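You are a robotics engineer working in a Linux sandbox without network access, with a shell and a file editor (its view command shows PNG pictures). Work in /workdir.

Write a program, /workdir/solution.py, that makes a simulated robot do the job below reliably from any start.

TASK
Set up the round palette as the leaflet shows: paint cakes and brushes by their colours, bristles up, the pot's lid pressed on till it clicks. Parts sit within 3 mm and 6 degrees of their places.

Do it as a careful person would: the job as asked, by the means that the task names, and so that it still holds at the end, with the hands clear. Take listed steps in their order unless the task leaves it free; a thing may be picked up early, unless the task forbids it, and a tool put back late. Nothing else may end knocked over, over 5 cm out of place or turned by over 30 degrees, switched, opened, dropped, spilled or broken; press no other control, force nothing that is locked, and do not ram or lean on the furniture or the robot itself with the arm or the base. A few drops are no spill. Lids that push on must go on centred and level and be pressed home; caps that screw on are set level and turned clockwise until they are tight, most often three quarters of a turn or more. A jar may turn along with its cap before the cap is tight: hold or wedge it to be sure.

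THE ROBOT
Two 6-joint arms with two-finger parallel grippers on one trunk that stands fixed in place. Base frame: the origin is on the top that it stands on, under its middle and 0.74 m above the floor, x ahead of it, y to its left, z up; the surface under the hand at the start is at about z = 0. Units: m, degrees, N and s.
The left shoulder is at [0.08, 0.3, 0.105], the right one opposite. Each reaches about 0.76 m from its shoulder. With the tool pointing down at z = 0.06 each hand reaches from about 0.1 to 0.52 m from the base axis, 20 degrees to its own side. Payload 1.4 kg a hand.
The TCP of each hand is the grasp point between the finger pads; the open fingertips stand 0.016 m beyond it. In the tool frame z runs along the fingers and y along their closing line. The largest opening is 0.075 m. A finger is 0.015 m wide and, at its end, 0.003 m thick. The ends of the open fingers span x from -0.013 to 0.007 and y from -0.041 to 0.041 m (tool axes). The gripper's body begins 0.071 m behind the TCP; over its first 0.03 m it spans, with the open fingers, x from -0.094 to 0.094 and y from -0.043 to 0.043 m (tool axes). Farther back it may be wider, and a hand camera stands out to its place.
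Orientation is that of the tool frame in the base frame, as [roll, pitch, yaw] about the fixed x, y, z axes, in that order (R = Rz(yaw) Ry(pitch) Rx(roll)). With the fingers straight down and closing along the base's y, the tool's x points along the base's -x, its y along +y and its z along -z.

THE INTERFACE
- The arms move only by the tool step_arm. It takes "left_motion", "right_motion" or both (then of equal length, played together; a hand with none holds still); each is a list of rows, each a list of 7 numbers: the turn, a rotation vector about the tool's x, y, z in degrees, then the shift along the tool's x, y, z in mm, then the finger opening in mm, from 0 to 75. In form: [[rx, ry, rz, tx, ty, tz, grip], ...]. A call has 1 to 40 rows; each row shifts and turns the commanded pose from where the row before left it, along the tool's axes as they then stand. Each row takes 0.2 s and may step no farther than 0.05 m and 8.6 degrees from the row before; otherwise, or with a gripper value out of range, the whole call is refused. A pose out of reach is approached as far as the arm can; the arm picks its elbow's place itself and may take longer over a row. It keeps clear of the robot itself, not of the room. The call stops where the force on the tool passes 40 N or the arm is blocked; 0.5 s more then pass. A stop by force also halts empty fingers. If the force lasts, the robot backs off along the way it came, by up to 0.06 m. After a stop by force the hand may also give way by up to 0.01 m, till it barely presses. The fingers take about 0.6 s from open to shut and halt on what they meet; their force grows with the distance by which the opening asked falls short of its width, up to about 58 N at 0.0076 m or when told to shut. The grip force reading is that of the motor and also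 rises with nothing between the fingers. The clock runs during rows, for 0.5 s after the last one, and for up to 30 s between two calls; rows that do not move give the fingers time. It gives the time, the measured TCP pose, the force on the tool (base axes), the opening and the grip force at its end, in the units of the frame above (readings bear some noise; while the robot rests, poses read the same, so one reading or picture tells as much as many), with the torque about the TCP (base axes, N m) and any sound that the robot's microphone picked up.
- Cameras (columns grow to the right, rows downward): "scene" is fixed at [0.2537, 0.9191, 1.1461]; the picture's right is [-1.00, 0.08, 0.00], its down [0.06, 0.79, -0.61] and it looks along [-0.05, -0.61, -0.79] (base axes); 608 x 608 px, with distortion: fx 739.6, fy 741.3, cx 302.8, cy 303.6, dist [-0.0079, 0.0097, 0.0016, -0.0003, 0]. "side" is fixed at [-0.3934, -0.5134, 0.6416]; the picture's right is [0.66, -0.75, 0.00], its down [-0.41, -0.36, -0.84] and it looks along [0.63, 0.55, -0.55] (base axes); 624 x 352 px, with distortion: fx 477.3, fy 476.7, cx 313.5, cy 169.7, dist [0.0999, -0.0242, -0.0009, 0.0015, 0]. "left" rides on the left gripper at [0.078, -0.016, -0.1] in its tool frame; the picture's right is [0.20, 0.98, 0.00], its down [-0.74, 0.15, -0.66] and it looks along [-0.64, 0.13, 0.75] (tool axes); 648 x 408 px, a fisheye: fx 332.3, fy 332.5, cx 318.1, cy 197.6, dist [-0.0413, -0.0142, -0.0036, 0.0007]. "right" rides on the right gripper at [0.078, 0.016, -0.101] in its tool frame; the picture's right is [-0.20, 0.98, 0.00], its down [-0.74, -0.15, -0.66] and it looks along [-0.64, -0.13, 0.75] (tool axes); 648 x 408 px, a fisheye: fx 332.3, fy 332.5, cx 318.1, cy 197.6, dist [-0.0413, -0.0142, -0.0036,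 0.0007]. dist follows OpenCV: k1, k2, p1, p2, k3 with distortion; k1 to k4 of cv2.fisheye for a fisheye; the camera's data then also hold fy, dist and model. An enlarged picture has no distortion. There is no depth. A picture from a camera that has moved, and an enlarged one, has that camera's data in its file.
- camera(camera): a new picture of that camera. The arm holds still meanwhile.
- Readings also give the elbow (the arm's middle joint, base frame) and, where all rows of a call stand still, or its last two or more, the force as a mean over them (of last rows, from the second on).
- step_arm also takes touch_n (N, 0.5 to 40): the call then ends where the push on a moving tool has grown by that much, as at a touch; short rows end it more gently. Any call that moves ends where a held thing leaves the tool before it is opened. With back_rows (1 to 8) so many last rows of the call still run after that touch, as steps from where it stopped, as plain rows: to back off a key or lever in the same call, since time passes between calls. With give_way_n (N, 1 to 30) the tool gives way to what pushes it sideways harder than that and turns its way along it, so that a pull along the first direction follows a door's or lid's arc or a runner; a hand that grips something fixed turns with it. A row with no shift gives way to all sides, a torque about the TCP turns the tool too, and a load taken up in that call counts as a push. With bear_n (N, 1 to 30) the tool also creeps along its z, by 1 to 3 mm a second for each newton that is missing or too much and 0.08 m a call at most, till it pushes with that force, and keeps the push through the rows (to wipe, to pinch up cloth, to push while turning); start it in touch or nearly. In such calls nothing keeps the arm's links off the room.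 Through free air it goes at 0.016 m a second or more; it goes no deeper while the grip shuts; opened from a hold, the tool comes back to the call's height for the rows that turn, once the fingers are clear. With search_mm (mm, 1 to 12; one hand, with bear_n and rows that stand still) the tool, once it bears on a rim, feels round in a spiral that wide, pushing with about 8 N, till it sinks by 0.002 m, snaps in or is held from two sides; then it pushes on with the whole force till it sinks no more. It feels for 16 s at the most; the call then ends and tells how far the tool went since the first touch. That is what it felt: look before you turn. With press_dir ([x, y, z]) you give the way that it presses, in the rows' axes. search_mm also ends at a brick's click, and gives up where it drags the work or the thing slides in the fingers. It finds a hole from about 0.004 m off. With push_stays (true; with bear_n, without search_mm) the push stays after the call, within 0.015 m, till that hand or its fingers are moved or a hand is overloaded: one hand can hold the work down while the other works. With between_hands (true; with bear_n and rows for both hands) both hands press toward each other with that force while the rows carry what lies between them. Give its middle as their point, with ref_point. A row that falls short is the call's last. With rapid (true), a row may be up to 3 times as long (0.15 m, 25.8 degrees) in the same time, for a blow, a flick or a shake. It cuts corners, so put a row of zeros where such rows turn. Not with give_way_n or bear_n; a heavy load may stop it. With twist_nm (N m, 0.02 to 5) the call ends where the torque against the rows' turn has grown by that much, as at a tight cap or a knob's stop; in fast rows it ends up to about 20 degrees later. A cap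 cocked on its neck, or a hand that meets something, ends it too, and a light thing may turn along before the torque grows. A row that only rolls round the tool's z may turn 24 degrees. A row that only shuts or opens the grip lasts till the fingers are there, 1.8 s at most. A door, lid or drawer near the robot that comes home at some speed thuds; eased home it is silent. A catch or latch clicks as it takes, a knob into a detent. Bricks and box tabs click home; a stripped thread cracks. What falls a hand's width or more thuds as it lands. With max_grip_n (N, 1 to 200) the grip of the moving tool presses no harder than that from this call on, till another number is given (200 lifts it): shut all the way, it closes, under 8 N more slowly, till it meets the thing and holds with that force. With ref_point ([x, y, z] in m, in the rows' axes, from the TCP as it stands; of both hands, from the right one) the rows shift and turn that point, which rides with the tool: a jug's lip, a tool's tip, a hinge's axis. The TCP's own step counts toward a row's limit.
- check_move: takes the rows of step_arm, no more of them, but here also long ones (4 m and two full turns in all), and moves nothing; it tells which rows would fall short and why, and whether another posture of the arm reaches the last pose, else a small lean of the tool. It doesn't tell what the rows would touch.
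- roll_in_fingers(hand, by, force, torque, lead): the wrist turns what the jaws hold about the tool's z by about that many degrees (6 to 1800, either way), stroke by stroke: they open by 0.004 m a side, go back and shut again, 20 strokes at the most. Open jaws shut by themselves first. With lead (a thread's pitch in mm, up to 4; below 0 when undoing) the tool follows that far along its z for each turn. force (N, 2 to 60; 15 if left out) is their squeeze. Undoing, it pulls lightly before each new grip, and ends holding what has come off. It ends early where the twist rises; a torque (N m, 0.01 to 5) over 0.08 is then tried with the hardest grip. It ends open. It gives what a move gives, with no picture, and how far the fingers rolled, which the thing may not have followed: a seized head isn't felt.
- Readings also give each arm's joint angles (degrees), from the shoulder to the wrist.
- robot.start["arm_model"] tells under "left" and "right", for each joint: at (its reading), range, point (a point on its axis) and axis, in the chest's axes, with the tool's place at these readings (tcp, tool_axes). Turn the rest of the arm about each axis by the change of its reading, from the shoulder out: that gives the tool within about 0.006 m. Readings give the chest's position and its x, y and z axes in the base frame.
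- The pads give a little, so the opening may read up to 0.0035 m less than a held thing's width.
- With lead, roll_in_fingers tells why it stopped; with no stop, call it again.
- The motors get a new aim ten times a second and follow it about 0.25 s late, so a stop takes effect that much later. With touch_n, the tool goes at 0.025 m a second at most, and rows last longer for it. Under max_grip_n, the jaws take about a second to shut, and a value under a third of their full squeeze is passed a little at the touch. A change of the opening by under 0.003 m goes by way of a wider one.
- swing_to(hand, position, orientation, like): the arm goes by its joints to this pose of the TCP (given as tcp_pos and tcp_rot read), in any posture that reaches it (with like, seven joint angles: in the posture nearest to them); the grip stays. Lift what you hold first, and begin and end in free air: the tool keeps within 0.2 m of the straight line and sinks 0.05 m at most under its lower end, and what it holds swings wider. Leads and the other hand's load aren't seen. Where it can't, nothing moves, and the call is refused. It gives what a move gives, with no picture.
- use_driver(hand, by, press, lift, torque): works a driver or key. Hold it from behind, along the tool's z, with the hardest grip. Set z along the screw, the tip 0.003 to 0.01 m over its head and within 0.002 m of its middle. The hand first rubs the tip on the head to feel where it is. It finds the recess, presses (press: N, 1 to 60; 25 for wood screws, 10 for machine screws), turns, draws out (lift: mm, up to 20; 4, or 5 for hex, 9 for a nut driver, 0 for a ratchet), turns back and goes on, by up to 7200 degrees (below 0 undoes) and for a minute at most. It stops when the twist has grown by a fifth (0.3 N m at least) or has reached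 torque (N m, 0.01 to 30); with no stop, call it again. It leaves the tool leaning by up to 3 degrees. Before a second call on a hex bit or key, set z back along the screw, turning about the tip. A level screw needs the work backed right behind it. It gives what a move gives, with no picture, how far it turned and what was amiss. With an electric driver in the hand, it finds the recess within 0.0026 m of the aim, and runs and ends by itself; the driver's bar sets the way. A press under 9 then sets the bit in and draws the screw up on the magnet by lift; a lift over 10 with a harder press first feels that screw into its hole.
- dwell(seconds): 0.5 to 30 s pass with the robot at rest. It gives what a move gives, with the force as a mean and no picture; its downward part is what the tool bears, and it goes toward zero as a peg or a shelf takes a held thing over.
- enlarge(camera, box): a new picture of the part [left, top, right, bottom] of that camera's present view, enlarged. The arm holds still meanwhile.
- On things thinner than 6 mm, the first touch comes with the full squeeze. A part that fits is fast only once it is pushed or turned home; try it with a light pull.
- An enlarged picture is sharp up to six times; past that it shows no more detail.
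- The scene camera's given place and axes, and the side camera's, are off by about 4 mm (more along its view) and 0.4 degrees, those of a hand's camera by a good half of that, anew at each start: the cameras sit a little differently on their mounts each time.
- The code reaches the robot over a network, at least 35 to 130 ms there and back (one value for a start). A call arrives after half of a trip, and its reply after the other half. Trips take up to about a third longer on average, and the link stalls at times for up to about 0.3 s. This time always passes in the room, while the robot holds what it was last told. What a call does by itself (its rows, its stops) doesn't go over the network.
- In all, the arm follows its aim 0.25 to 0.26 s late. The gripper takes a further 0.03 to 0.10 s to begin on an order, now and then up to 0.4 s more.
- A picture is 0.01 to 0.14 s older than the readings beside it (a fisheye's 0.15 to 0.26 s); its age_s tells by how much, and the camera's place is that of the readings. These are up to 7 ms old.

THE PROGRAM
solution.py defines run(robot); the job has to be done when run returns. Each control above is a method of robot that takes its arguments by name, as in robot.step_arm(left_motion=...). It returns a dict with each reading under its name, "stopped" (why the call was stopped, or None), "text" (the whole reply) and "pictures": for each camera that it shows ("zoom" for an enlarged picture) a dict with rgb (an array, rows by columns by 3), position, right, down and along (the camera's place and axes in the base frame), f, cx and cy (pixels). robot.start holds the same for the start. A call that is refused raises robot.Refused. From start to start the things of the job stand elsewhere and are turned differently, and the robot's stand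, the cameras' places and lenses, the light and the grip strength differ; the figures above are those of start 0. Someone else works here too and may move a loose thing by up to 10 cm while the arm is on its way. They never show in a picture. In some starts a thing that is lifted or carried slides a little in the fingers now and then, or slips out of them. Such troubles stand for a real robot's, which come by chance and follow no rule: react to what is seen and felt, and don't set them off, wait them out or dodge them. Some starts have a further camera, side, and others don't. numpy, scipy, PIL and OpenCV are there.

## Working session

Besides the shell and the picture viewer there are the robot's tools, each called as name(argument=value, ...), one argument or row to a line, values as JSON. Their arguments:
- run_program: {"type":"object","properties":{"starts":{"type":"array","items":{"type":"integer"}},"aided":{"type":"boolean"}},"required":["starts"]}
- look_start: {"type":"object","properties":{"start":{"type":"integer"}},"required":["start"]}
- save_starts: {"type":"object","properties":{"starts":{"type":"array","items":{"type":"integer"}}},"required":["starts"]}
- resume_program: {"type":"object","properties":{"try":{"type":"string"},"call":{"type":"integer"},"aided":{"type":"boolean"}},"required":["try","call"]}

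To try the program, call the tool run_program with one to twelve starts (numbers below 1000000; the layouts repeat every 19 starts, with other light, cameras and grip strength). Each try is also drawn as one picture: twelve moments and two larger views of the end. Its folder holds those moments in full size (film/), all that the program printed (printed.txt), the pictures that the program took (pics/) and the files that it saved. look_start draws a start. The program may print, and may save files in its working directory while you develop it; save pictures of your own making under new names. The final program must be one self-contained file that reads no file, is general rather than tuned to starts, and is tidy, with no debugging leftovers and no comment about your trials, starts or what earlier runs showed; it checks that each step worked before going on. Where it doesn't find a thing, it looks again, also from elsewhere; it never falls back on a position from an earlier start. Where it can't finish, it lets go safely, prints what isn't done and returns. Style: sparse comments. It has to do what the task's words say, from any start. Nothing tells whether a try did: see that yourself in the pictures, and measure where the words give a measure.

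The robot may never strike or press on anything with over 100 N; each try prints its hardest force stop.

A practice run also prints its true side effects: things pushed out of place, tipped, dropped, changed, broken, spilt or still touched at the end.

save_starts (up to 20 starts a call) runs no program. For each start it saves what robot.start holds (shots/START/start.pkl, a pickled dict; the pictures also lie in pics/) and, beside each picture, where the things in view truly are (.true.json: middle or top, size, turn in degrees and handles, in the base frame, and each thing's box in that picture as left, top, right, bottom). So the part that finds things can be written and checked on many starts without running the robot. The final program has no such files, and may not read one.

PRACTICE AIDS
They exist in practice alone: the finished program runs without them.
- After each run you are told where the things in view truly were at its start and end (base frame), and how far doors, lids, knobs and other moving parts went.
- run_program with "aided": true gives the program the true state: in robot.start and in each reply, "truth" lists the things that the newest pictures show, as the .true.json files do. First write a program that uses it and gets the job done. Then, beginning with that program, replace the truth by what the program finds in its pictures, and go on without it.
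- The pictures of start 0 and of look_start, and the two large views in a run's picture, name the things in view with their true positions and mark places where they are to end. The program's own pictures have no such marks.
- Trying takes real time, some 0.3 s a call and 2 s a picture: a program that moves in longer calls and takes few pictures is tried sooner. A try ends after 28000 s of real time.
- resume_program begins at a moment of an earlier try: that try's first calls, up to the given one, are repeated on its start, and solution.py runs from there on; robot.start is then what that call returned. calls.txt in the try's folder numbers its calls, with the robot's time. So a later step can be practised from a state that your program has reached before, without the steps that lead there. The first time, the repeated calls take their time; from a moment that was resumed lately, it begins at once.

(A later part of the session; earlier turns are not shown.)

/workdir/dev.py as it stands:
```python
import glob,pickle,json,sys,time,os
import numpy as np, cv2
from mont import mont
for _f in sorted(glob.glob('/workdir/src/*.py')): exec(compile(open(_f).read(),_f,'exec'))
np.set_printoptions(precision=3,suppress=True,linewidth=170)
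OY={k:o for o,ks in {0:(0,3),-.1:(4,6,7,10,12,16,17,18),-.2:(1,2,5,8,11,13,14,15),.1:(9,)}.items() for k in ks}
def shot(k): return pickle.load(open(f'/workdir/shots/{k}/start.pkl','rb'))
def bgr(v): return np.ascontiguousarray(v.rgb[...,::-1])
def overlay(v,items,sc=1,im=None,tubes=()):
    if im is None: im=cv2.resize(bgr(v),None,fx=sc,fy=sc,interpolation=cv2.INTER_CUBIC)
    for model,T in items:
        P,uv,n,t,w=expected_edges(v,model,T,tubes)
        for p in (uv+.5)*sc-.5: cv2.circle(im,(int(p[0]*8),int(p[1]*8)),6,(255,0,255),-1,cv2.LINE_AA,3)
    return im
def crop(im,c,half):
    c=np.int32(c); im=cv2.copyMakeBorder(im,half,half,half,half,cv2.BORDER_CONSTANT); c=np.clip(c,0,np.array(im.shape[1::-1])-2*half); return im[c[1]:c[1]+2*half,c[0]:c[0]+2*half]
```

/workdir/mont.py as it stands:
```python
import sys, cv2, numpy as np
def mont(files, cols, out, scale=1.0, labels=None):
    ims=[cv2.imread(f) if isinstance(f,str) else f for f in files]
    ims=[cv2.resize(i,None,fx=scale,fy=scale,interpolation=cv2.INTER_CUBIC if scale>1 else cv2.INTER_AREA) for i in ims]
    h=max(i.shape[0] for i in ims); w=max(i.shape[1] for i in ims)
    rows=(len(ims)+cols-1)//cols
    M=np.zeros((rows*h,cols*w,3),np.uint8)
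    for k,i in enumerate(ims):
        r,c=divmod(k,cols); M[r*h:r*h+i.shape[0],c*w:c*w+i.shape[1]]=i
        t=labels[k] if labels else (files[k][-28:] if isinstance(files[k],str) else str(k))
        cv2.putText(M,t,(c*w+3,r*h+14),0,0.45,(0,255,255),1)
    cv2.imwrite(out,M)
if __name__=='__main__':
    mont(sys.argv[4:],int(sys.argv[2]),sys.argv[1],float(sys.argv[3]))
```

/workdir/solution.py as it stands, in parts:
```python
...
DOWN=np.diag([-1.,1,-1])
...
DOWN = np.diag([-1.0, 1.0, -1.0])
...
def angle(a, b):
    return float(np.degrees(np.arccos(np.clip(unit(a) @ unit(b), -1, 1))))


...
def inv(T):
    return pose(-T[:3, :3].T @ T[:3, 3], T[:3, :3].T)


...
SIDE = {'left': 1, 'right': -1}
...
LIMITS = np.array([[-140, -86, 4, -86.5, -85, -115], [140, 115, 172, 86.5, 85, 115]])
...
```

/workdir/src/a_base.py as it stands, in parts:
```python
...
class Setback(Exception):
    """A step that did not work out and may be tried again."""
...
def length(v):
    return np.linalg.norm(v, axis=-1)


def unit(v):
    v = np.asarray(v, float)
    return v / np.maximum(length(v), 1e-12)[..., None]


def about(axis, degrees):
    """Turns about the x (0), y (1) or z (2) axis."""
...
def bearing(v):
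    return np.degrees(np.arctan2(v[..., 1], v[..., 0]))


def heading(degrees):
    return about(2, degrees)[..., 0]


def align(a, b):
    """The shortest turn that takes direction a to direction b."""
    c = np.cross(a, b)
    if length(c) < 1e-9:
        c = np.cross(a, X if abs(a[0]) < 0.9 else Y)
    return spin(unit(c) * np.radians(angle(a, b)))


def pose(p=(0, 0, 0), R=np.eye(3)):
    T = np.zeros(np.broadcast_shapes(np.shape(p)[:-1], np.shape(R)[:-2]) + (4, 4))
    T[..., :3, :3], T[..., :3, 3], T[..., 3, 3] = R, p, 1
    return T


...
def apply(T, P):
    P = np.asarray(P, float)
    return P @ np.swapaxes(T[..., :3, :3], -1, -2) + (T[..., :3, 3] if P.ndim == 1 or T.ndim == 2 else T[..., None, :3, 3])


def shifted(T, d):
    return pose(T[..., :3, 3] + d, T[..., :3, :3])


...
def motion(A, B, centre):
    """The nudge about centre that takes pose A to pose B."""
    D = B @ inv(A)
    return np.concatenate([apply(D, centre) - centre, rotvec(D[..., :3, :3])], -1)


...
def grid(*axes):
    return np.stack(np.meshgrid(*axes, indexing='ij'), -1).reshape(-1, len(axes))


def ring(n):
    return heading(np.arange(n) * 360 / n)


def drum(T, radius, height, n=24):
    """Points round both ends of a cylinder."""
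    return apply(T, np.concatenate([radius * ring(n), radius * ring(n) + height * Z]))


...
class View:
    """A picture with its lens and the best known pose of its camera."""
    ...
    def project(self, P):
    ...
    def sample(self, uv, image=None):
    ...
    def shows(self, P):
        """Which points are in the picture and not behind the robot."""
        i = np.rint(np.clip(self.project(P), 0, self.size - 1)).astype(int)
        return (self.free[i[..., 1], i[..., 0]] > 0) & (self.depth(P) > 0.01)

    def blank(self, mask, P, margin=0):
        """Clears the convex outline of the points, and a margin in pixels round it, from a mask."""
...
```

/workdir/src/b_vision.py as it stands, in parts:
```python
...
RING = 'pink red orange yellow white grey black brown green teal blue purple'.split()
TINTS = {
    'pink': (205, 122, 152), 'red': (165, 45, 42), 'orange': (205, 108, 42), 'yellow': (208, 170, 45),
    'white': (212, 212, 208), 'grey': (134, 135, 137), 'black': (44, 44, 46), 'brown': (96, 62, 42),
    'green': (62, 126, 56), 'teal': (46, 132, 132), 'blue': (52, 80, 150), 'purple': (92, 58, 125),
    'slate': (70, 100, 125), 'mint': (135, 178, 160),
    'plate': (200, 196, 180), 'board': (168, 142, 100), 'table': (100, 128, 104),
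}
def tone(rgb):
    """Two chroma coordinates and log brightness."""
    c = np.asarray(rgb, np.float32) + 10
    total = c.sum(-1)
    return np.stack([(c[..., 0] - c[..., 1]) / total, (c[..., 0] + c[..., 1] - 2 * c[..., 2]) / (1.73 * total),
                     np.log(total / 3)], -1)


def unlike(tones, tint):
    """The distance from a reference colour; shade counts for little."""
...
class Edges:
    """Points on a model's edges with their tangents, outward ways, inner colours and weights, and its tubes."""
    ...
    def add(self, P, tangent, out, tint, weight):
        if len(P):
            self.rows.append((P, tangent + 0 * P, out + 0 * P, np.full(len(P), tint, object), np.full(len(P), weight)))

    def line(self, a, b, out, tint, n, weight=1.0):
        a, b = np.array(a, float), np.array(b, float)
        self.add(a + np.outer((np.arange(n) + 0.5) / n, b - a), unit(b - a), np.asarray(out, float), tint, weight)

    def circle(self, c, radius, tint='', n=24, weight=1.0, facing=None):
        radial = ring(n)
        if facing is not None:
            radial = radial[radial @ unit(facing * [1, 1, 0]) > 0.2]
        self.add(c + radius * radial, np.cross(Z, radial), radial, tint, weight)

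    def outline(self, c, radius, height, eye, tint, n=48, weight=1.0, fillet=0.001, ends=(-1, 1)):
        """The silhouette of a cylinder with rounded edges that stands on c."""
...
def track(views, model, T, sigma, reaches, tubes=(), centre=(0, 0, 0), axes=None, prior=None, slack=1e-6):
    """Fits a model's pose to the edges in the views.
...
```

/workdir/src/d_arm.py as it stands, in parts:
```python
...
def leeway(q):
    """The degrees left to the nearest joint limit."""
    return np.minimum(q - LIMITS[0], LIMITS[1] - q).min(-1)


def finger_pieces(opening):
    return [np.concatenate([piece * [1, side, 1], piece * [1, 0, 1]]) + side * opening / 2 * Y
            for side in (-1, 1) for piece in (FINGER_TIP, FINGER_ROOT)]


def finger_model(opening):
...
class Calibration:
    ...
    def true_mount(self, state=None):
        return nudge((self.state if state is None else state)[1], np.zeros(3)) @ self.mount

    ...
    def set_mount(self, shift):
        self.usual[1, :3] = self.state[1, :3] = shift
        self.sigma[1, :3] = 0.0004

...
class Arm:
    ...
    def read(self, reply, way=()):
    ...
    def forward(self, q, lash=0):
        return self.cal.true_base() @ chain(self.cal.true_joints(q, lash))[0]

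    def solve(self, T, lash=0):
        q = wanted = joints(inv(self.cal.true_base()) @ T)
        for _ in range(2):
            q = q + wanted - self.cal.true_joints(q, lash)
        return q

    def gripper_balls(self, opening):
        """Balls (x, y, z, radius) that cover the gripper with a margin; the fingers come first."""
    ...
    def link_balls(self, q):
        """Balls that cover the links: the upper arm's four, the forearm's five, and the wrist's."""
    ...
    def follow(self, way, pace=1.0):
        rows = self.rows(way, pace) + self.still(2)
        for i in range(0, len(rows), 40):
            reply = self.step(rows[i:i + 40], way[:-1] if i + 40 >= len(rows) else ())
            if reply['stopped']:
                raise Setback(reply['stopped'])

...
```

```bash
cd /workdir && python3 - <<'E'
import numpy as np
def rgb(a,b,l):
    tot=3*np.exp(l); M=np.array([[1,-1,0],[1,1,-2],[1,1,1.]]); return (np.linalg.solve(M,[a*tot,b*1.73*tot,tot])-10).round()
print(rgb(.059-.007,.145-.017,4.988-.08),rgb(-.077+.03,.032+.004,4.793),rgb(.007+.007,.034+.007,5.308-.13))
E
sed -i "s/'plate': (200, 196, 180), 'board': (168, 142, 100), 'table': (100, 128, 104),/'plate': (177, 170, 155), 'board': (151, 130, 95), 'table': (106, 123, 103),/" src/b_vision.py
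cat > src/c_shapes.py <<'E'


# The palette, the board and the parts

BOARD = np.array([0.163, 0.44, 0.012])
FLOOR = 0.022
WELLS = {name: 0.098 * heading(15 + 30 * i) for i, name in enumerate(RING)}
SOCKETS = {'red': np.array([-0.032, -0.052, 0]), 'yellow': np.array([0, -0.052, 0]), 'blue': np.array([0.032, -0.052, 0])}
POT_SEAT, DISH_SEAT = np.array([0.032, 0.014, 0]), np.array([-0.040, 0.014, 0])
SOCKET_HEIGHT = 0.036
PALETTE_TUBES = [(pose(c), 0.0155, 0.019, 0.006) for c in WELLS.values()] \
    + [(pose(c), 0.0, 0.0108, SOCKET_HEIGHT) for c in SOCKETS.values()] \
    + [(pose(POT_SEAT), 0.0255, 0.030, 0.010), (pose(DISH_SEAT), 0.0215, 0.026, 0.005)]


def palette_model(eye):
    edges = Edges()
    edges.outline(-0.010 * Z, 0.130, 0.010, eye, 'plate', 160, 0.5, 0.0015, (1,))
    for name, c in WELLS.items():
        weight = 0.4 if name == 'white' else 1.0
        edges.circle(c, 0.0064, name, 20, weight)
        edges.circle(c * 0.1224 / 0.098, 0.0042, name, 14, weight)
    for name, c in SOCKETS.items():
        edges.outline(c, 0.0108, SOCKET_HEIGHT, eye, name, 28)
    edges.tubes = PALETTE_TUBES
    return edges


def board_model(eye):
    edges = Edges()
    corners = np.array([[1, 1, 0], [-1, 1, 0], [-1, -1, 0], [1, -1, 0]]) * BOARD
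    for a, b in zip(corners, np.roll(corners, -1, 0)):
        out = unit(a + b)
        drop = BOARD[2] * Z if (eye - a) @ out > 0 else 0
        edges.line(a - drop, b - drop, out, 'board', int(length(b - a) / 0.012))
    return edges


class Part:
    """A loose round thing. Its pose has the origin in its underside and z along its axis."""

    def __init__(self, name, tint, radius, height, seat):
        self.name, self.tint, self.radius, self.height, self.seat = name, tint, radius, height, seat
        self.T = None
        self.placed = False

    @property
    def middle(self):
        return self.height / 2 * Z

    @property
    def centre(self):
        return apply(self.T, self.middle)

    def model(self, eye):
        edges = Edges()
        edges.outline(0 * Z, self.radius, self.height, eye, self.tint)
        if not 0 < eye[2] < self.height:
            edges.circle((self.height - 0.0003 if eye[2] > 0 else 0.0003) * Z, self.radius - 0.0003, '', 48, 0.5, eye)
        return edges

    def balls(self):
        n = max(2, int(self.height / 0.012) + 1)
        P = np.concatenate([self.radius * ring(10) + z * Z for z in np.linspace(0, self.height, n)])
        return np.c_[P, np.full(len(P), 0.001)]
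E
cat > src/e_room.py <<'E'


# What the arms must keep clear of

def box_gap(P, T, low, high):
    d = np.abs((P - T[:3, 3]) @ T[:3, :3] - (low + high) / 2) - (high - low) / 2
    return length(np.maximum(d, 0)) + np.minimum(d.max(-1), 0)


def drum_gap(P, T, radius, height):
    A = (P - T[:3, 3]) @ T[:3, :3]
    a, b = np.hypot(A[..., 0], A[..., 1]) - radius, np.abs(A[..., 2] - height / 2) - height / 2
    return np.hypot(np.maximum(a, 0), np.maximum(b, 0)) + np.minimum(np.maximum(a, b), 0)


def ball_gap(P, radii, Q, sizes):
    return (length(P[..., :, None, :] - Q[..., None, :, :]) - radii[:, None] - sizes).min((-1, -2))


class Room:
    """The poses of the board, the palette and the parts, and the furniture round them."""
    TUCKED = np.array([0, -15, 105, 70, 0, 0])

    def __init__(self, arms, parts):
        self.arms, self.parts = arms, parts
        self.board = self.palette = self.rack = None

    def loose(self):
        held = [arm.held for arm in self.arms]
        return [part for part in self.parts if part.T is not None and part not in held]

    def tubes(self, but=None):
        """What may hide an edge."""
        return [(self.palette @ tube[0],) + tube[1:] for tube in PALETTE_TUBES] \
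            + [(part.T, 0.0, part.radius, part.height) for part in self.parts if part.T is not None and part is not but]

    def level(self, P):
        """The height of the table, board or palette under each point."""
        on_board = (np.abs(apply(inv(self.board), P))[..., :2] < BOARD[:2]).all(-1)
        return np.where(length((P - self.palette[:3, 3])[..., :2]) < 0.13, FLOOR, np.where(on_board, BOARD[2], 0.0))

    def ground_gap(self, P):
        return np.min([P[..., 2], box_gap(P, self.board, -BOARD, BOARD * [1, 1, 0]),
                       drum_gap(P, shifted(self.palette, -0.010 * Z), 0.130, 0.010),
                       drum_gap(P, self.palette, 0.117, 0.006)], 0)

    def leaflet(self):
        return self.board @ pose([0.186, 0, -BOARD[2]], about(1, 24)), np.array([0, -0.225, 0]), np.array([0.3, 0.225, 0.34])

    def thing_gap(self, P, but=None):
        """The distance to the parts and the furniture, but for the ground and the arms."""
        B = apply(inv(self.board), P)
        gaps = [0.37 - B[..., 0], B[..., 1] + 0.59, box_gap(P, *self.leaflet())]
        if self.rack is not None:
            gaps.append(box_gap(P, *self.rack))
        drums = [(pose(), 0.062, 0.1), (pose([0, 0, 0.05], about(1, -10)), 0.04, 0.9),
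                 (self.palette @ pose(POT_SEAT), 0.030, 0.010)]
        drums += [(self.palette @ pose(c), 0.0108, SOCKET_HEIGHT) for c in SOCKETS.values()]
        drums += [(part.T, part.radius + 0.001, part.height) for part in self.loose() if part is not but]
        low, high = P.reshape(-1, 3).min(0), P.reshape(-1, 3).max(0)
        for T, radius, height in drums:
            c = apply(T, height / 2 * Z)
            if length(c - np.clip(c, low, high)) < np.hypot(radius, height / 2) + 0.1:
                gaps.append(drum_gap(P, T, radius, height))
        return np.min(gaps, 0)

    def stand_gap(self, P):
        gaps = []
        for arm in self.arms:
            foot = pose(arm.base[:3, 3] * [1, 1, 0])
            gaps += [drum_gap(P, foot, 0.046, 0.13), box_gap(P, foot, np.array([-0.04, -0.103, 0]), np.array([0.04, 0.103, 0.005]))]
        return np.min(gaps, 0)

    def hand_balls(self, arm, opening=None, loaded=True):
        balls, fingers = arm.gripper_balls(arm.opening if opening is None else opening)
        if loaded and arm.held:
            load = arm.held.balls()
            balls = np.concatenate([balls, np.c_[apply(arm.grasp, load[:, :3]), load[:, 3]]])
        return balls, fingers

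    def clearance(self, arm, q, opening=None, loaded=True, but=None):
        """For each set of joint angles, the room left to the ground and to all else."""
        balls, fingers = self.hand_balls(arm, opening, loaded)
        P, radii = apply(arm.forward(q), balls[:, :3]), balls[:, 3]
        links, sizes = arm.link_balls(q)
        gaps = [(np.minimum(self.thing_gap(P, but), self.stand_gap(P)) - radii).min(-1),
                (np.minimum(self.thing_gap(links, but), self.ground_gap(links)) - sizes).min(-1),
                (self.stand_gap(links[:, 5:]) - sizes[5:]).min(-1),
                ball_gap(P[:, fingers:], radii[fingers:], links[:, :7], sizes[:7] - 0.008)]
        for other in self.arms:
            if other is not arm:
                Q, others = self.robot_balls(other)
                gaps.append(ball_gap(np.concatenate([P[:, fingers:], links], 1), np.r_[radii[fingers:], sizes], Q, others) - 0.02)
        return (self.ground_gap(P) - radii).min(-1), np.min(gaps, 0)

    def robot_balls(self, arm):
        balls, fingers = arm.gripper_balls(arm.opening)
        tips = np.array([[-0.01, y, -0.015, 0.034] for y in (-0.025, 0.025)] + [[-0.04, y, -0.05, 0.04] for y in (-0.03, 0.03)])
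        balls = np.concatenate([balls[fingers:], tips])
        links, sizes = arm.link_balls(arm.q)
        return np.concatenate([links, apply(arm.tool, balls[:, :3])]), np.r_[sizes, balls[:, 3]]

    def lowest(self, arm, q):
        balls = self.hand_balls(arm)[0]
        return (apply(arm.forward(q), balls[:, :3])[..., 2] - balls[:, 3]).min(-1)

    def raised(self, arm, q, lift):
        """Joint angles that lift the tool, or tip it outward where the wrist bends no farther."""
        up = arm.solve(shifted(arm.forward(q), np.multiply.outer(lift, Z)))
        up[..., 3:] = np.clip(up[..., 3:], np.minimum(LIMITS[0], q)[..., 3:], np.maximum(LIMITS[1], q)[..., 3:])
        return np.where(np.asarray(lift)[..., None] > 0, up, q)

    def route(self, arm, goal, headroom=0.075):
        """A way in joint space: straight up, across above the parts, and straight down."""
        def rise(q, height):
            lift = max(height - self.lowest(arm, q), 0)
            return self.raised(arm, q, np.linspace(0, lift, 2 + int(lift / 0.01)))

        def tucked(q):
            return np.r_[q[0], self.TUCKED[1:5], q[5]]
        ends = np.minimum(*self.clearance(arm, np.array([arm.q, goal])))
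        for height, tuck in itertools.product((0, 0.04, 0.08, 0.13, 0.19), (False, True)):
            up, down = rise(arm.q, headroom + height), rise(goal, headroom + height)[::-1]
            stops = [up[-1], tucked(up[-1]), tucked(down[0]), down[0]] if tuck else [up[-1], down[0]]
            across = np.concatenate([np.linspace(a, b, 2 + int(np.abs(b - a).max() / 2.5)) for a, b in zip(stops, stops[1:])])
            across = self.raised(arm, across, np.maximum(headroom + height - self.lowest(arm, across), 0))
            way = np.concatenate([up, across, down])
            tips = arm.forward(way)[:, :3, 3]
            needed = np.minimum(0.012, np.minimum(ends[0] + 0.1 * length((tips - tips[0])[:, :2]),
                                                  ends[1] + 0.1 * length((tips - tips[-1])[:, :2])) - 0.003)
            if leeway(way).min() > min(-5, leeway(arm.q) - 1) and (np.minimum(*self.clearance(arm, way)) > needed).all():
                return way
        return None
E
cat > src/f_sight.py <<'E'


# Looking

class Sight:
    """Takes pictures, works out where they were taken from, and keeps the room's model up to date."""

    def __init__(self, robot, room):
        self.robot, self.room = robot, room
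        self.fixes = {name: np.eye(4) for name in ('scene', 'side') if name in robot.start['pictures']}
        self.rng = np.random.default_rng(1)

    def picture(self, camera, box=None):
        if box is None:
            return self.robot.camera(camera=camera)['pictures'][camera]
        return self.robot.enlarge(camera=camera, box=[int(round(b)) for b in box])['pictures']['zoom']

    @staticmethod
    def frame(lens, P, pad=1.15):
        """The square part of a camera's picture that holds the points."""
        uv = lens.project(P)
        half = np.clip(np.ptp(uv, axis=0).max() * pad, lens.size.max() / 6, lens.size.min() - 2) / 2
        middle = np.clip((uv.min(0) + uv.max(0)) / 2, half, lens.size - 1 - half)
        return [*(middle - half), *(middle + half)]

    def mask_robot(self, view, own=None):
        for arm in self.room.arms:
            P, radii = self.room.robot_balls(arm)
            if arm is own:
                P, radii = P[:5], radii[:5]
                body = grid([-0.094, 0.014], [-0.065, 0.065], [-0.056, -0.09])
                for piece in finger_pieces(arm.width) + [body]:
                    dense = np.concatenate([np.linspace(a, b, 5) for a, b in itertools.combinations(piece, 2)])
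                    view.blank(view.free, apply(arm.tool, dense), 2 + view.f[0] * (0.003 if arm.cal.sightings else 0.03))
            for c, radius in zip(P, radii):
                view.blank(view.free, c + radius * ring(10) @ align(Z, c - view.eye).T)
            view.blank(view.free, drum(pose(arm.base[:3, 3] * [1, 1, 0]), 0.042, 0.14))

    def balance(self, view):
        """Takes out the camera's colour cast and exposure by the board, the table and the palette."""
        room = self.room
        P = apply(room.board, grid(np.arange(-0.28, 0.18, 0.012), np.arange(-0.56, 0.57, 0.012), [0]))
        P[:, 2] = room.level(P)
        P = P[view.shows(P)]
        ref = np.array([TINTS[name] for name in ('table', 'board', 'plate')])[np.digitize(P[:, 2], [0.006, 0.017])]
        seen = view.sample(view.project(P))
        off = tone(seen) - tone(ref)
        good = (length(off[:, :2]) < 0.06) & (np.abs(off[:, 2]) < 0.7)
        if good.sum() > 8:
            ratio = np.log((ref[good] + 1) / (seen[good] + 1))
            light = ratio.mean(1, keepdims=True)
            view.smooth *= np.exp(np.median(ratio - light, 0) + np.median(light)).astype(np.float32)

    def overview(self, camera, P=None):
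        """A picture from a fixed camera, enlarged round the points if there are any."""
        lens = View(self.robot.start['pictures'][camera])
        lens.T = self.fixes[camera] @ lens.T
        view = View(self.picture(camera, None if P is None else self.frame(lens, P)))
        view.T = self.fixes[camera] @ view.T
        self.mask_robot(view)
        self.balance(view)
        return view

    def snap(self, arm, P=None):
        """A picture from a hand's camera, enlarged round the points if there are any."""
        arm.lens.T = arm.tool @ arm.cal.true_mount()
        view = View(self.picture(arm.hand, None if P is None else self.frame(arm.lens, P)))
        view.lens = inv(arm.reading @ arm.cal.mount) @ view.T
        view.T = arm.lens.T @ view.lens
        self.mask_robot(view, arm)
        self.balance(view)
        return view

    def find_board(self, views):
        """Finds the board and the palette's middle, roughly, by their colours."""
        step = 0.005
        xs, ys = np.arange(-0.1, 0.8, step), np.arange(-0.95, 0.95, step)
        P = grid(xs, ys, [0.016])
        wood, green, pale = maps = np.zeros((3, len(xs), len(ys)), np.float32)
        for view in views:
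            tones = tone(view.sample(view.project(P)))
            off = np.array([length((tones - tone(TINTS[name]))[:, :2]) for name in ('board', 'table', 'plate')])
            lit = tones[:, 2] > np.array([4.0, 3.9, 4.6])[:, None]
            maps += ((off == off.min(0)) & (off < 0.06) & lit & view.shows(P)).reshape(maps.shape)

        def best(pairs):
            score = sum(cv2.filter2D(image, -1, mask.astype(np.float32), borderType=cv2.BORDER_CONSTANT) for image, mask in pairs)
            i, j = np.unravel_index(score.argmax(), score.shape)
            return score[i, j], xs[i], ys[j]
        K = grid(np.arange(-80, 81) * step, np.arange(-105, 106) * step, [0]).reshape(161, 211, 3)
        found = []
        for yaw in np.arange(-30, 30.1, 1.5):
            edge = (np.abs(K @ about(2, yaw)) - BOARD)[..., :2].max(-1)
            found.append(best([(wood - green, (edge < 0) * 1.0 - ((edge > 0) & (edge < 0.04)))]) + (yaw,))
        _, x, y, yaw = max(found)
        self.room.board = pose([x, y, BOARD[2]], about(2, yaw))
        on_board = (np.abs(apply(inv(self.room.board), P))[:, :2] < BOARD[:2]).all(1).reshape(wood.shape)
        r = length(K)
        _, x, y = best([(pale * on_board - wood - green, r < 0.127), (wood - pale * on_board, (r > 0.135) & (r < 0.16))])
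        self.room.palette = pose([x, y, FLOOR], about(2, yaw))

    @staticmethod
    def seek_palette(view, T, span, swing):
        """The pose, within a span (m) and a swing (degrees) of T, that best matches the palette's coloured dots."""
        step = 0.003
        n, m = int(span / step), int(0.125 / step) + 1
        P = apply(T, grid(*[np.arange(-n - m, n + m + 1) * step] * 2, [0]))
        tones, shown = tone(view.sample(view.project(P))), view.shows(P)
        yaws = np.arange(-swing, swing + 0.1, 1.5)
        score = np.zeros((len(yaws), 2 * n + 1, 2 * n + 1))
        for name, c in WELLS.items():
            if name not in ('white', 'grey'):
                like = np.exp(-unlike(tones, name) ** 2 / 8) * shown
                like = cv2.GaussianBlur(like.reshape(2 * (n + m) + 1, -1).astype(np.float32), (0, 0), 1.0)
                for k, yaw in enumerate(yaws):
                    for dot in (c, c * 0.1224 / 0.098):
                        i, j, _ = np.rint(about(2, yaw) @ dot / step).astype(int) + m
                        score[k] += like[i:i + 2 * n + 1, j:j + 2 * n + 1]
        k, i, j = np.unravel_index(score.argmax(), score.shape)
        return T @ pose([(i - n) * step, (j - n) * step, 0], about(2, yaws[k]))

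    def fit_palette(self, view, T, sigma, reaches, prior=None):
        tubes = self.room.tubes()[len(PALETTE_TUBES):]
        return track([view], palette_model, T, sigma, reaches, tubes, prior=prior)

    def register(self, camera):
        """Corrects a fixed camera's pose by the palette; the first camera that sees it well sets its place."""
        room = self.room
        view = self.overview(camera, drum(room.palette, 0.16, 0))
        T = self.seek_palette(view, room.palette, 0.04, 180)
        fit = self.fit_palette(view, T, [0.01, 0.01, 1e-5, 1e-3, 1e-3, 3], (10, 6, 3, 2))
        if fit.count < 120 or fit.share < 0.55:
            return False
        if all(np.array_equal(fix, np.eye(4)) for fix in self.fixes.values()):
            room.palette = fit.T
        seen = self.fit_palette(view, fit.T, [0.005, 0.005, 0.005, 0.4, 0.4, 0.4], (3, 2)).T
        self.fixes[camera] = room.palette @ inv(seen)
        return True

    def calibrate(self, arm, view, rough=False):
        """Corrects an arm's calibration, and the view, by the palette in it."""
        room = self.room
        if rough:
            T = self.seek_palette(view, room.palette, 0.06, 9)
            fit = self.fit_palette(view, T, [0.02] * 3 + [5] * 3, (12, 8, 5, 3, 2, 2), room.palette)
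        else:
            fit = self.fit_palette(view, room.palette, [0.003] * 3 + [1] * 3, (5, 3, 2, 2))
        if fit.count > 70 and fit.share > 0.7:
            arm.cal.add(arm.q, arm.lash, view.lens, room.palette @ inv(fit.T) @ view.T, room.palette[:3, 3], fit.spread)
            view.T = arm.tool @ arm.cal.true_mount() @ view.lens
            return True
        return False

    def find_fingers(self, arm):
        """Measures where the fingertips are from the camera."""
        tips = grid([-0.02, 0.01], [-0.05, 0.05], [-0.02, 0.02])
        view = self.snap(arm, apply(arm.tool, tips))
        view.free[2:-2, 2:-2] = 1
        view.T = arm.cal.true_mount() @ view.lens
        fit = track([view], finger_model(arm.width), np.eye(4), [0.004] * 3 + [0.2] * 3, (24, 14, 8, 4, 3, 2))
        if fit.share < 0.7:
            return False
        arm.cal.set_mount(arm.cal.state[1, :3] - fit.T[:3, 3])
        return True

    def outlooks(self, arm, target, near, far, headroom=0.09, margin=0.012, count=700):
        """Joint angles from which a hand's camera has a clear view of a point, and the ways it looks."""
        turns = self.rng.uniform([-180, -50, -25], [180, 30, 25], (count, 3))
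        R = about(2, turns[:, 0]) @ about(1, turns[:, 1]) @ about(0, turns[:, 2]) @ DOWN
        mount = arm.cal.true_mount()
        ray = R @ mount[:3, :3] @ unit([0, -0.28, 1])
        eye = target - ray * self.rng.uniform(near, far, (count, 1))
        q = arm.solve(pose(eye - R @ mount[:3, 3], R))
        keep = (leeway(q) > 2) & (ray[:, 2] < -0.55)
        keep[keep] = self.room.lowest(arm, q[keep]) > headroom
        if keep.any():
            sight = target - ray[keep, None] * np.arange(0.05, near, 0.015)[:, None]
            keep[keep] = (np.minimum(*self.room.clearance(arm, q[keep])) > margin) \
                & (np.minimum(self.room.thing_gap(sight), self.room.stand_gap(sight)).min(1) > 0.01)
        return q[keep], ray[keep]
E
cat > /tmp/a.py <<'E'
import sys; sys.path.insert(0,'/workdir')
from dev import *
class R: pass
for k in range(19):
    r=R(); r.start=shot(k); arms=[Arm(r,h) for h in SIDE]; room=Room(arms,[]); s=Sight(r,room); t=time.time()
    V=[View(r.start['pictures'][c]) for c in s.fixes]
    for v in V: s.mask_robot(v)
    s.find_board(V)
    print(k,len(V),room.board[:2,3]-[0,OY[k]],bearing(room.board[:3,0]),room.palette[:2,3]-[0,OY[k]],round(time.time()-t,1),[np.round(room.clearance(a,a.q[None]),3).ravel() for a in arms])
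E
python3 /tmp/a.py
```

```text
[151. 130.  95.] [106. 123. 103.] [177. 170. 155.]
0 2 [0.32  0.015] 0.0 [0.31 0.01] 0.5 [array([0.092, 0.062]), array([0.1  , 0.057])]
1 2 [0.325 0.   ] 1.5000000000000002 [0.32  0.005] 0.3 [array([0.103, 0.057]), array([0.085, 0.057])]
2 2 [0.32  0.035] 0.0 [0.31 0.01] 0.3 [array([0.085, 0.066]), array([0.085, 0.057])]
3 2 [0.34 0.02] 0.0 [0.315 0.01 ] 0.3 [array([0.101, 0.056]), array([0.101, 0.056])]
4 2 [0.335 0.005] 0.0 [0.315 0.005] 0.3 [array([0.091, 0.062]), array([0.102, 0.056])]
5 2 [0.335 0.02 ] 0.0 [0.32  0.005] 0.3 [array([0.101, 0.057]), array([0.085, 0.056])]
6 2 [0.335 0.025] 0.0 [0.32 0.  ] 0.4 [array([0.09 , 0.063]), array([0.1  , 0.056])]
7 2 [0.33 0.  ] 0.0 [0.325 0.005] 0.5 [array([0.103, 0.056]), array([0.1  , 0.057])]
8 2 [0.335 0.005] 0.0 [0.315 0.01 ] 0.5 [array([0.103, 0.055]), array([0.085, 0.056])]
9 2 [0.335 0.02 ] 0.0 [0.325 0.005] 0.5 [array([0.102, 0.055]), array([0.101, 0.057])]
10 2 [0.34 0.01] 0.0 [0.325 0.005] 0.4 [array([0.104, 0.055]), array([0.101, 0.056])]
11 2 [0.325 0.035] 0.0 [ 0.315 -0.005] 0.4 [array([0.089, 0.064]), array([0.085, 0.057])]
12 2 [0.34 0.04] 0.0 [ 0.305 -0.01 ] 0.4 [array([0.081, 0.067]), array([0.1  , 0.058])]
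13 2 [0.32  0.035] 0.0 [0.305 0.005] 0.4 [array([0.102, 0.057]), array([0.085, 0.057])]
14 2 [0.335 0.03 ] 0.0 [0.32 0.01] 0.5 [array([0.084, 0.066]), array([0.099, 0.071])]
15 2 [0.32 0.  ] 0.0 [0.315 0.005] 0.5 [array([0.098, 0.059]), array([0.085, 0.057])]
16 2 [0.335 0.01 ] 0.0 [0.32 0.01] 0.5 [array([0.098, 0.059]), array([0.1  , 0.058])]
17 2 [0.335 0.03 ] 0.0 [0.32  0.005] 0.5 [array([0.101, 0.057]), array([0.1  , 0.057])]
18 2 [0.34  0.005] 0.0 [0.33 0.89] 0.4 [array([0.101, 0.057]), array([0.1  , 0.057])]
```

```bash
cd /workdir && python3 - <<'E'
s=open('src/f_sight.py').read()
s=s.replace("""        def best(pairs):
            score = sum(cv2.filter2D(image, -1, mask.astype(np.float32), borderType=cv2.BORDER_CONSTANT) for image, mask in pairs)
""","""        def best(pairs, score=0.0):
            for image, mask in pairs:
                score = score + cv2.filter2D(image, -1, mask.astype(np.float32), borderType=cv2.BORDER_CONSTANT)
""")
s=s.replace("""        on_board = (np.abs(apply(inv(self.room.board), P))[:, :2] < BOARD[:2]).all(1).reshape(wood.shape)
        r = length(K)
        _, x, y = best([(pale * on_board - wood - green, r < 0.127), (wood - pale * on_board, (r > 0.135) & (r < 0.16))])
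""","""        edge = (np.abs(apply(inv(self.room.board), P)) - BOARD)[:, :2].max(1).reshape(wood.shape)
        pale, r = pale * (edge < 0), length(K)
        _, x, y = best([(pale - wood - green, r < 0.127), (wood - pale, (r > 0.135) & (r < 0.16))], -1e6 * (edge > -0.08))
""")
open('src/f_sight.py','w').write(s)
E
cat > src/g_job.py <<'E'


# The job

class Job:
    def __init__(self, robot):
        self.robot = robot
        self.arms = [Arm(robot, hand) for hand in ('right', 'left')]
        self.parts = []
        self.room = Room(self.arms, self.parts)
        self.sight = Sight(robot, self.room)
        self.parked = set()

    def travel(self, arm, q, headroom=0.075):
        way = self.room.route(arm, q, headroom)
        if way is None:
            raise Setback('no clear way')
        self.parked.discard(arm)
        arm.follow(way, 0.7 if arm.held else 0.9)

    def park(self, arm, most=60):
        """Tucks an arm in, turned as far outward as the room allows."""
        q = self.room.TUCKED + np.outer(np.arange(most, -1, -10) * SIDE[arm.hand], np.eye(6)[0])
        room = self.room.clearance(arm, q)[1]
        self.travel(arm, q[np.argmax(room > min(0.04, room.max() - 0.001))], 0.09)
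        self.parked.add(arm)

    def use(self, arm):
        for other in self.arms:
            if other is not arm and other not in self.parked:
                self.park(other)

    def find_palette(self):
        sight, room = self.sight, self.room
        views = [View(self.robot.start['pictures'][camera]) for camera in sight.fixes]
        for view in views:
            sight.mask_robot(view)
        sight.find_board(views)
        for most in (60, 100, 20):
            for arm in self.arms:
                self.park(arm, most)
            sight.find_board(views + [sight.overview(camera) for camera in sight.fixes])
            cameras = [camera for camera in sight.fixes if sight.register(camera)]
            if cameras:
                views = [sight.overview(camera) for camera in cameras]
                room.board = track(views, board_model, room.board, [0.02, 0.03, 1e-5, 1e-3, 1e-3, 2], (20, 12, 6, 3, 2)).T
                return
        raise Setback('the palette was not found')

    def calibrate(self, arm):
        """Looks at the palette from postures that differ as much as can be."""
        self.use(arm)
        sight, seen = self.sight, []
        weights = np.array([1.5, 1.5, 1, 1, 1.5, 0.6])
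        for _ in range(16):
            known = len(arm.cal.sightings)
            q, _ = sight.outlooks(arm, self.room.palette[:3, 3], 0.2, 0.32, 0.1 if known > 2 else 0.13, 0.035, 1500)
            if len(q):
                novelty = np.min([length((q - old) * weights) for old in seen], 0) if seen else 0
                seen.append(q[np.argmax(novelty - 0.3 * length((q - arm.q) * weights))])
                self.travel(arm, seen[-1], 0.11)
                sight.calibrate(arm, sight.snap(arm), rough=known < 5)
            if len(arm.cal.sightings) == 4 and arm.cal.sigma[1, 0] > 0.001:
                sight.find_fingers(arm)
            if len(arm.cal.sightings) >= 10:
                return
        raise Setback('the %s hand could not be calibrated' % arm.hand)
E
cat > devwrap.py <<'E'


# ---- development wrapper ----
import pickle as _pickle, traceback as _tb, time as _time
_LOG=open('dev.log','w')
def dbg(*a):
    with np.printoptions(precision=4,suppress=True,linewidth=200): print(*a,file=_LOG,flush=True)
class _Rec:
    def __init__(s,robot):
        s._r=robot; s.start=robot.start; s.Refused=robot.Refused; s.n=0; s.t=0; s.truth=robot.start.get('truth')
        s.f=open('rec.pkl','wb') if not hasattr(robot,'replay') else None
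        if s.f: _pickle.dump(('start',None,dict(robot.start)),s.f)
    def __getattr__(s,name):
        def call(**k):
            s.n+=1
            try: r=getattr(s._r,name)(**k)
            except s.Refused as e:
                dbg('REFUSED',name,e)
                if s.f: _pickle.dump((name,k,str(e)),s.f); s.f.flush()
                raise
            if s.f: _pickle.dump((name,k,dict(r)),s.f); s.f.flush()
            s.t=r.get('t',s.t)
            if r.get('truth'): s.truth=r['truth']
            if r.get('stopped'): dbg('STOPPED call',s.n,r['stopped'])
            if name=='step_arm' and any(w in r['text'] for w in('sound','click','thud','crack','out of reach','short')): dbg('TEXT call',s.n,[l for l in r['text'].split('\n') if not l.startswith(('left_','right_','t:','chest'))],r.get('sound'))
            return r
        return call
_run=run
def run(robot):
    global REC
    REC=_Rec(robot); t=_time.time()
    try: _run(REC)
    except Exception: dbg(_tb.format_exc()); print(_tb.format_exc()[-600:])
    print('calls',REC.n,'t',REC.t,'real %.0f'%(_time.time()-t),'cpu %.0f'%_time.process_time())
E
cat > build.sh <<'E'
#!/bin/bash
# build.sh [final | extra.py ...]
cd /workdir
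if [ "$1" = final ]; then cat src/*.py > solution.py; else cat src/*.py "$@" devwrap.py > solution.py; fi
python3 -m py_compile solution.py && wc -l solution.py
E
chmod +x build.sh
cat > ex1.py <<'E'


def run(robot):
    job=Job(robot); job.find_palette(); room=job.room; sight=job.sight
    dbg('palette',room.palette[:3,3],bearing(room.palette[:3,0]),'board',(inv(room.palette)@room.board)[:3,3],bearing(room.board[:3,0]))
    f0=sight.fit_palette
    def f1(*a,**k):
        f=f0(*a,**k); dbg('  fit %.2f %d'%(f.share,f.count),motion(room.palette,f.T,room.palette[:3,3])*([1e3]*3+[57.3]*3)); return f
    sight.fit_palette=f1
    out=[]
    T0=robot.start['truth']
    for arm in job.arms:
        job.calibrate(arm); dbg(arm.hand,arm.cal.state)
        for t in T0:
            c=np.array(t.get('centre',t.get('middle',[0,0,0])))
            right=c[1]<room.palette[1,3]
            if right!=(arm.hand=='right'): continue
            seen=[]
            for k in range(2):
                q,ray=sight.outlooks(arm,c,.17,.22)
                if not len(q): dbg('no outlook',c); continue
                cost=length(q-arm.q)+(300*(angle(ray,seen[0])<40) if seen else 0); i=cost.argmin(); seen.append(ray[i])
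                try: job.travel(arm,q[i])
                except Setback as e: dbg('setback',e); continue
                v=sight.snap(arm); sight.calibrate(arm,v); out.append((t,arm.hand,v.T,v.free,REC.n))
                if 'brush' in t['name'] or 'pot' in t['name'] or k==0 and len(out)%3==0:
                    v=sight.snap(arm,c+(.08 if 'brush' in t['name'] else .035)*np.r_[np.eye(3),-np.eye(3)]*([1,.2,.2] if 'brush' in t['name'] else 1)); out.append((t,arm.hand,v.T,v.free,REC.n))
        dbg(arm.hand,arm.cal.state)
    _pickle.dump((out,room.palette,room.board),open('out.pkl','wb'))
E
./build.sh ex1.py; python3 -c "
import json;print(json.load(open('/workdir/shots/4/pics/000_scene.true.json'))[0:1])" 2>&1 | cut -c1-600; ls shots/4/pics
```

```text
1139 solution.py
Traceback (most recent call last):
  File "<string>", line 2, in <module>
    import json;print(json.load(open('/workdir/shots/4/pics/000_scene.true.json'))[0:1])
                      ~~~~~~~~~~~~~~~~~~~~~~~~~~~~~~~~~~~~~~~~~~~~~~~~~~~~~~~~~~~~^^^^^
KeyError: slice(0, 1, None)
000_left.json
000_left.png
000_left.true.json
000_right.json
000_right.png
000_right.true.json
000_scene.json
000_scene.png
000_scene.true.json
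000_side.json
000_side.png
000_side.true.json
```

```bash
cd /workdir && cut -c1-900 shots/4/pics/000_scene.true.json | head -30; python3 -c "
import pickle
L=pickle.load(open('runs/006_start4/log.pkl','rb')); e=[x for x in L if x[0]=='pic'][0]; 
for t in e[6][:16:3]: print(t)"; wc -l src/*
```

```text
{"time_s": 0.0, "things": [{"name": "paint cake", "centre": [0.295, -0.343, 0.02], "size": [0.03, 0.03, 0.016], "yaw": -90.0, "tilt": 0, "foot_top_z": [0.012, 0.028], "box": [263, 430, 281, 450]}, {"name": "paint cake", "centre": [0.192, -0.326, 0.02], "size": [0.03, 0.03, 0.016], "yaw": 26.0, "tilt": 0, "foot_top_z": [0.012, 0.028], "box": [224, 390, 242, 408]}, {"name": "paint cake", "centre": [0.226, -0.278, 0.02], "size": [0.03, 0.03, 0.016], "yaw": -90.0, "tilt": 0, "foot_top_z": [0.012, 0.028], "box": [256, 381, 273, 399]}, {"name": "paint cake", "centre": [0.154, 0.338, 0.015], "size": [0.03, 0.03, 0.016], "yaw": -92.0, "tilt": 90, "foot_top_z": [-0.006, 0.036], "box": [397, 170, 409, 185]}, {"name": "paint cake", "centre": [0.247, 0.285, 0.02], "size": [0.03, 0.03, 0.016], "yaw": 165.0, "tilt": 0, "foot_top_z": [0.012, 0.028], "box": [419, 200, 434, 214]}, {"name": "paint cake", 
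{'name': 'paint cake', 'centre': [0.295, -0.343, 0.02], 'size': [0.03, 0.03, 0.016], 'yaw': -90.0, 'tilt': 0, 'foot_top_z': [0.012, 0.028]}
{'name': 'paint cake', 'centre': [0.154, 0.338, 0.015], 'size': [0.03, 0.03, 0.016], 'yaw': -92.0, 'tilt': 90, 'foot_top_z': [-0.006, 0.036]}
{'name': 'paint cake', 'centre': [0.328, 0.162, 0.02], 'size': [0.03, 0.03, 0.016], 'yaw': -123.0, 'tilt': 0, 'foot_top_z': [0.012, 0.028]}
{'name': 'paint cake', 'centre': [0.149, 0.264, 0.008], 'size': [0.03, 0.03, 0.016], 'yaw': -42.0, 'tilt': 0, 'foot_top_z': [0.0, 0.016]}
{'name': 'round brush', 'centre': [0.287, -0.452, 0.028], 'size': [0.012, 0.012, 0.15], 'yaw': -90.0, 'tilt': 90, 'foot_top_z': [0.022, 0.034]}
{'name': 'rinsing pot', 'centre': [0.407, 0.128, 0.04], 'size': [0.05, 0.05, 0.056], 'yaw': -90.0, 'tilt': 0, 'foot_top_z': [0.012, 0.068]}
  204 src/a_base.py
  172 src/b_vision.py
   65 src/c_shapes.py
  254 src/d_arm.py
  133 src/e_room.py
  181 src/f_sight.py
   67 src/g_job.py
 1076 total
```

run_program(
  starts=[4,9],
  aided=true,
)

```text
start 4: the program ran to its end; ended at 195 s after 111 calls; force stops 0; side effects: none; picture: runs/007_start4/film.png
truly, at the start (base frame, m): paint cake middle [0.295, -0.343, 0.02], turned -90.0 degrees; paint cake middle [0.192, -0.326, 0.02], turned 26.0 degrees; paint cake middle [0.226, -0.278, 0.02], turned -90.0 degrees; paint cake middle [0.154, 0.338, 0.015], turned -92.0 degrees; paint cake middle [0.247, 0.285, 0.02], turned 165.0 degrees; paint cake middle [0.139, 0.079, 0.008], turned -179.0 degrees; paint cake middle [0.328, 0.162, 0.02], turned -123.0 degrees; paint cake middle [0.291, -0.293, 0.02], turned 100.0 degrees; paint cake middle [0.142, 0.17, 0.008], turned 104.0 degrees; paint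 cake middle [0.149, 0.264, 0.008], turned -42.0 degrees; paint cake middle [0.318, 0.108, 0.02], turned -114.0 degrees; paint cake middle [0.297, 0.228, 0.02], turned -90.0 degrees; round brush middle [0.287, -0.452, 0.028], turned -90.0 degrees; round brush middle [0.287, -0.498, 0.028], turned -90.0 degrees; round brush middle [0.287, -0.406, 0.028], turned -90.0 degrees; rinsing pot middle [0.407, 0.128, 0.04], turned -90.0 degrees
truly, at the end (base frame, m): paint cake middle [0.295, -0.343, 0.02], turned -90.0 degrees; paint cake middle [0.192, -0.326, 0.02], turned 26.0 degrees; paint cake middle [0.226, -0.278, 0.02], turned -90.0 degrees; paint cake middle [0.154, 0.338, 0.015], turned -92.0 degrees; paint cake middle [0.247, 0.285, 0.02], turned 165.0 degrees; paint cake middle [0.139, 0.079, 0.008], turned -179.0 degrees; paint cake middle [0.328, 0.162, 0.02], turned -123.0 degrees; paint cake middle [0.291, -0.293, 0.02], turned 100.0 degrees; paint cake middle [0.142, 0.17, 0.008], turned 104.0 degrees; paint cake middle [0.149, 0.264, 0.008], turned -42.0 degrees; paint cake middle [0.318, 0.108, 0.02], turned -114.0 degrees; paint cake middle [0.297, 0.228, 0.02], turned -90.0 degrees; round brush middle [0.287, -0.452, 0.028], turned -90.0 degrees; round brush middle [0.287, -0.498, 0.028], turned -90.0 degrees; round brush middle [0.287, -0.406, 0.028], turned -90.0 degrees; rinsing pot middle [0.407, 0.128, 0.04], turned -90.0 degrees
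calls 111 t 194.8 real 340 cpu 12

start 9: the program ran to its end; ended at 227 s after 140 calls; force stops 0; side effects: none; picture: runs/007_start9/film.png
truly, at the start (base frame, m): paint cake middle [0.307, -0.126, 0.02], turned -30.0 degrees; paint cake middle [0.16, -0.182, 0.014], turned -92.0 degrees; paint cake middle [0.163, -0.105, 0.015], turned 146.0 degrees; paint cake middle [0.204, 0.475, 0.02], turned -71.0 degrees; paint cake middle [0.373, 0.445, 0.02], turned 21.0 degrees; paint cake middle [0.24, 0.291, 0.02], turned 8.0 degrees; paint cake middle [0.294, 0.363, 0.02], turned -90.0 degrees; paint cake middle [0.297, -0.077, 0.02], turned -90.0 degrees; paint cake middle [0.206, 0.342, 0.02], turned 76.0 degrees; paint cake middle [0.161, 0.425, 0.014], turned 102.0 degrees; paint cake middle [0.296, 0.295, 0.02], turned -90.0 degrees; paint cake middle [0.314, 0.427, 0.02], turned 127.0 degrees; round brush middle [0.287, -0.252, 0.028], turned -90.0 degrees; round brush middle [0.287, -0.298, 0.028], turned -90.0 degrees; round brush middle [0.287, -0.206, 0.028], turned -90.0 degrees; rinsing pot middle [0.471, 0.318, 0.04], turned 77.0 degrees
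truly, at the end (base frame, m): paint cake middle [0.307, -0.126, 0.02], turned -30.0 degrees; paint cake middle [0.16, -0.182, 0.014], turned -92.0 degrees; paint cake middle [0.163, -0.105, 0.015], turned 146.0 degrees; paint cake middle [0.204, 0.475, 0.02], turned -71.0 degrees; paint cake middle [0.373, 0.445, 0.02], turned 21.0 degrees; paint cake middle [0.24, 0.291, 0.02], turned 8.0 degrees; paint cake middle [0.294, 0.363, 0.02], turned -90.0 degrees; paint cake middle [0.297, -0.077, 0.02], turned -90.0 degrees; paint cake middle [0.206, 0.342, 0.02], turned 76.0 degrees; paint cake middle [0.161, 0.425, 0.014], turned 102.0 degrees; paint cake middle [0.296, 0.295, 0.02], turned -90.0 degrees; paint cake middle [0.314, 0.427, 0.02], turned 127.0 degrees; round brush middle [0.287, -0.252, 0.028], turned -90.0 degrees; round brush middle [0.287, -0.298, 0.028], turned -90.0 degrees; round brush middle [0.287, -0.206, 0.028], turned -90.0 degrees; rinsing pot middle [0.471, 0.318, 0.04], turned 77.0 degrees
calls 140 t 226.8 real 413 cpu 14
```

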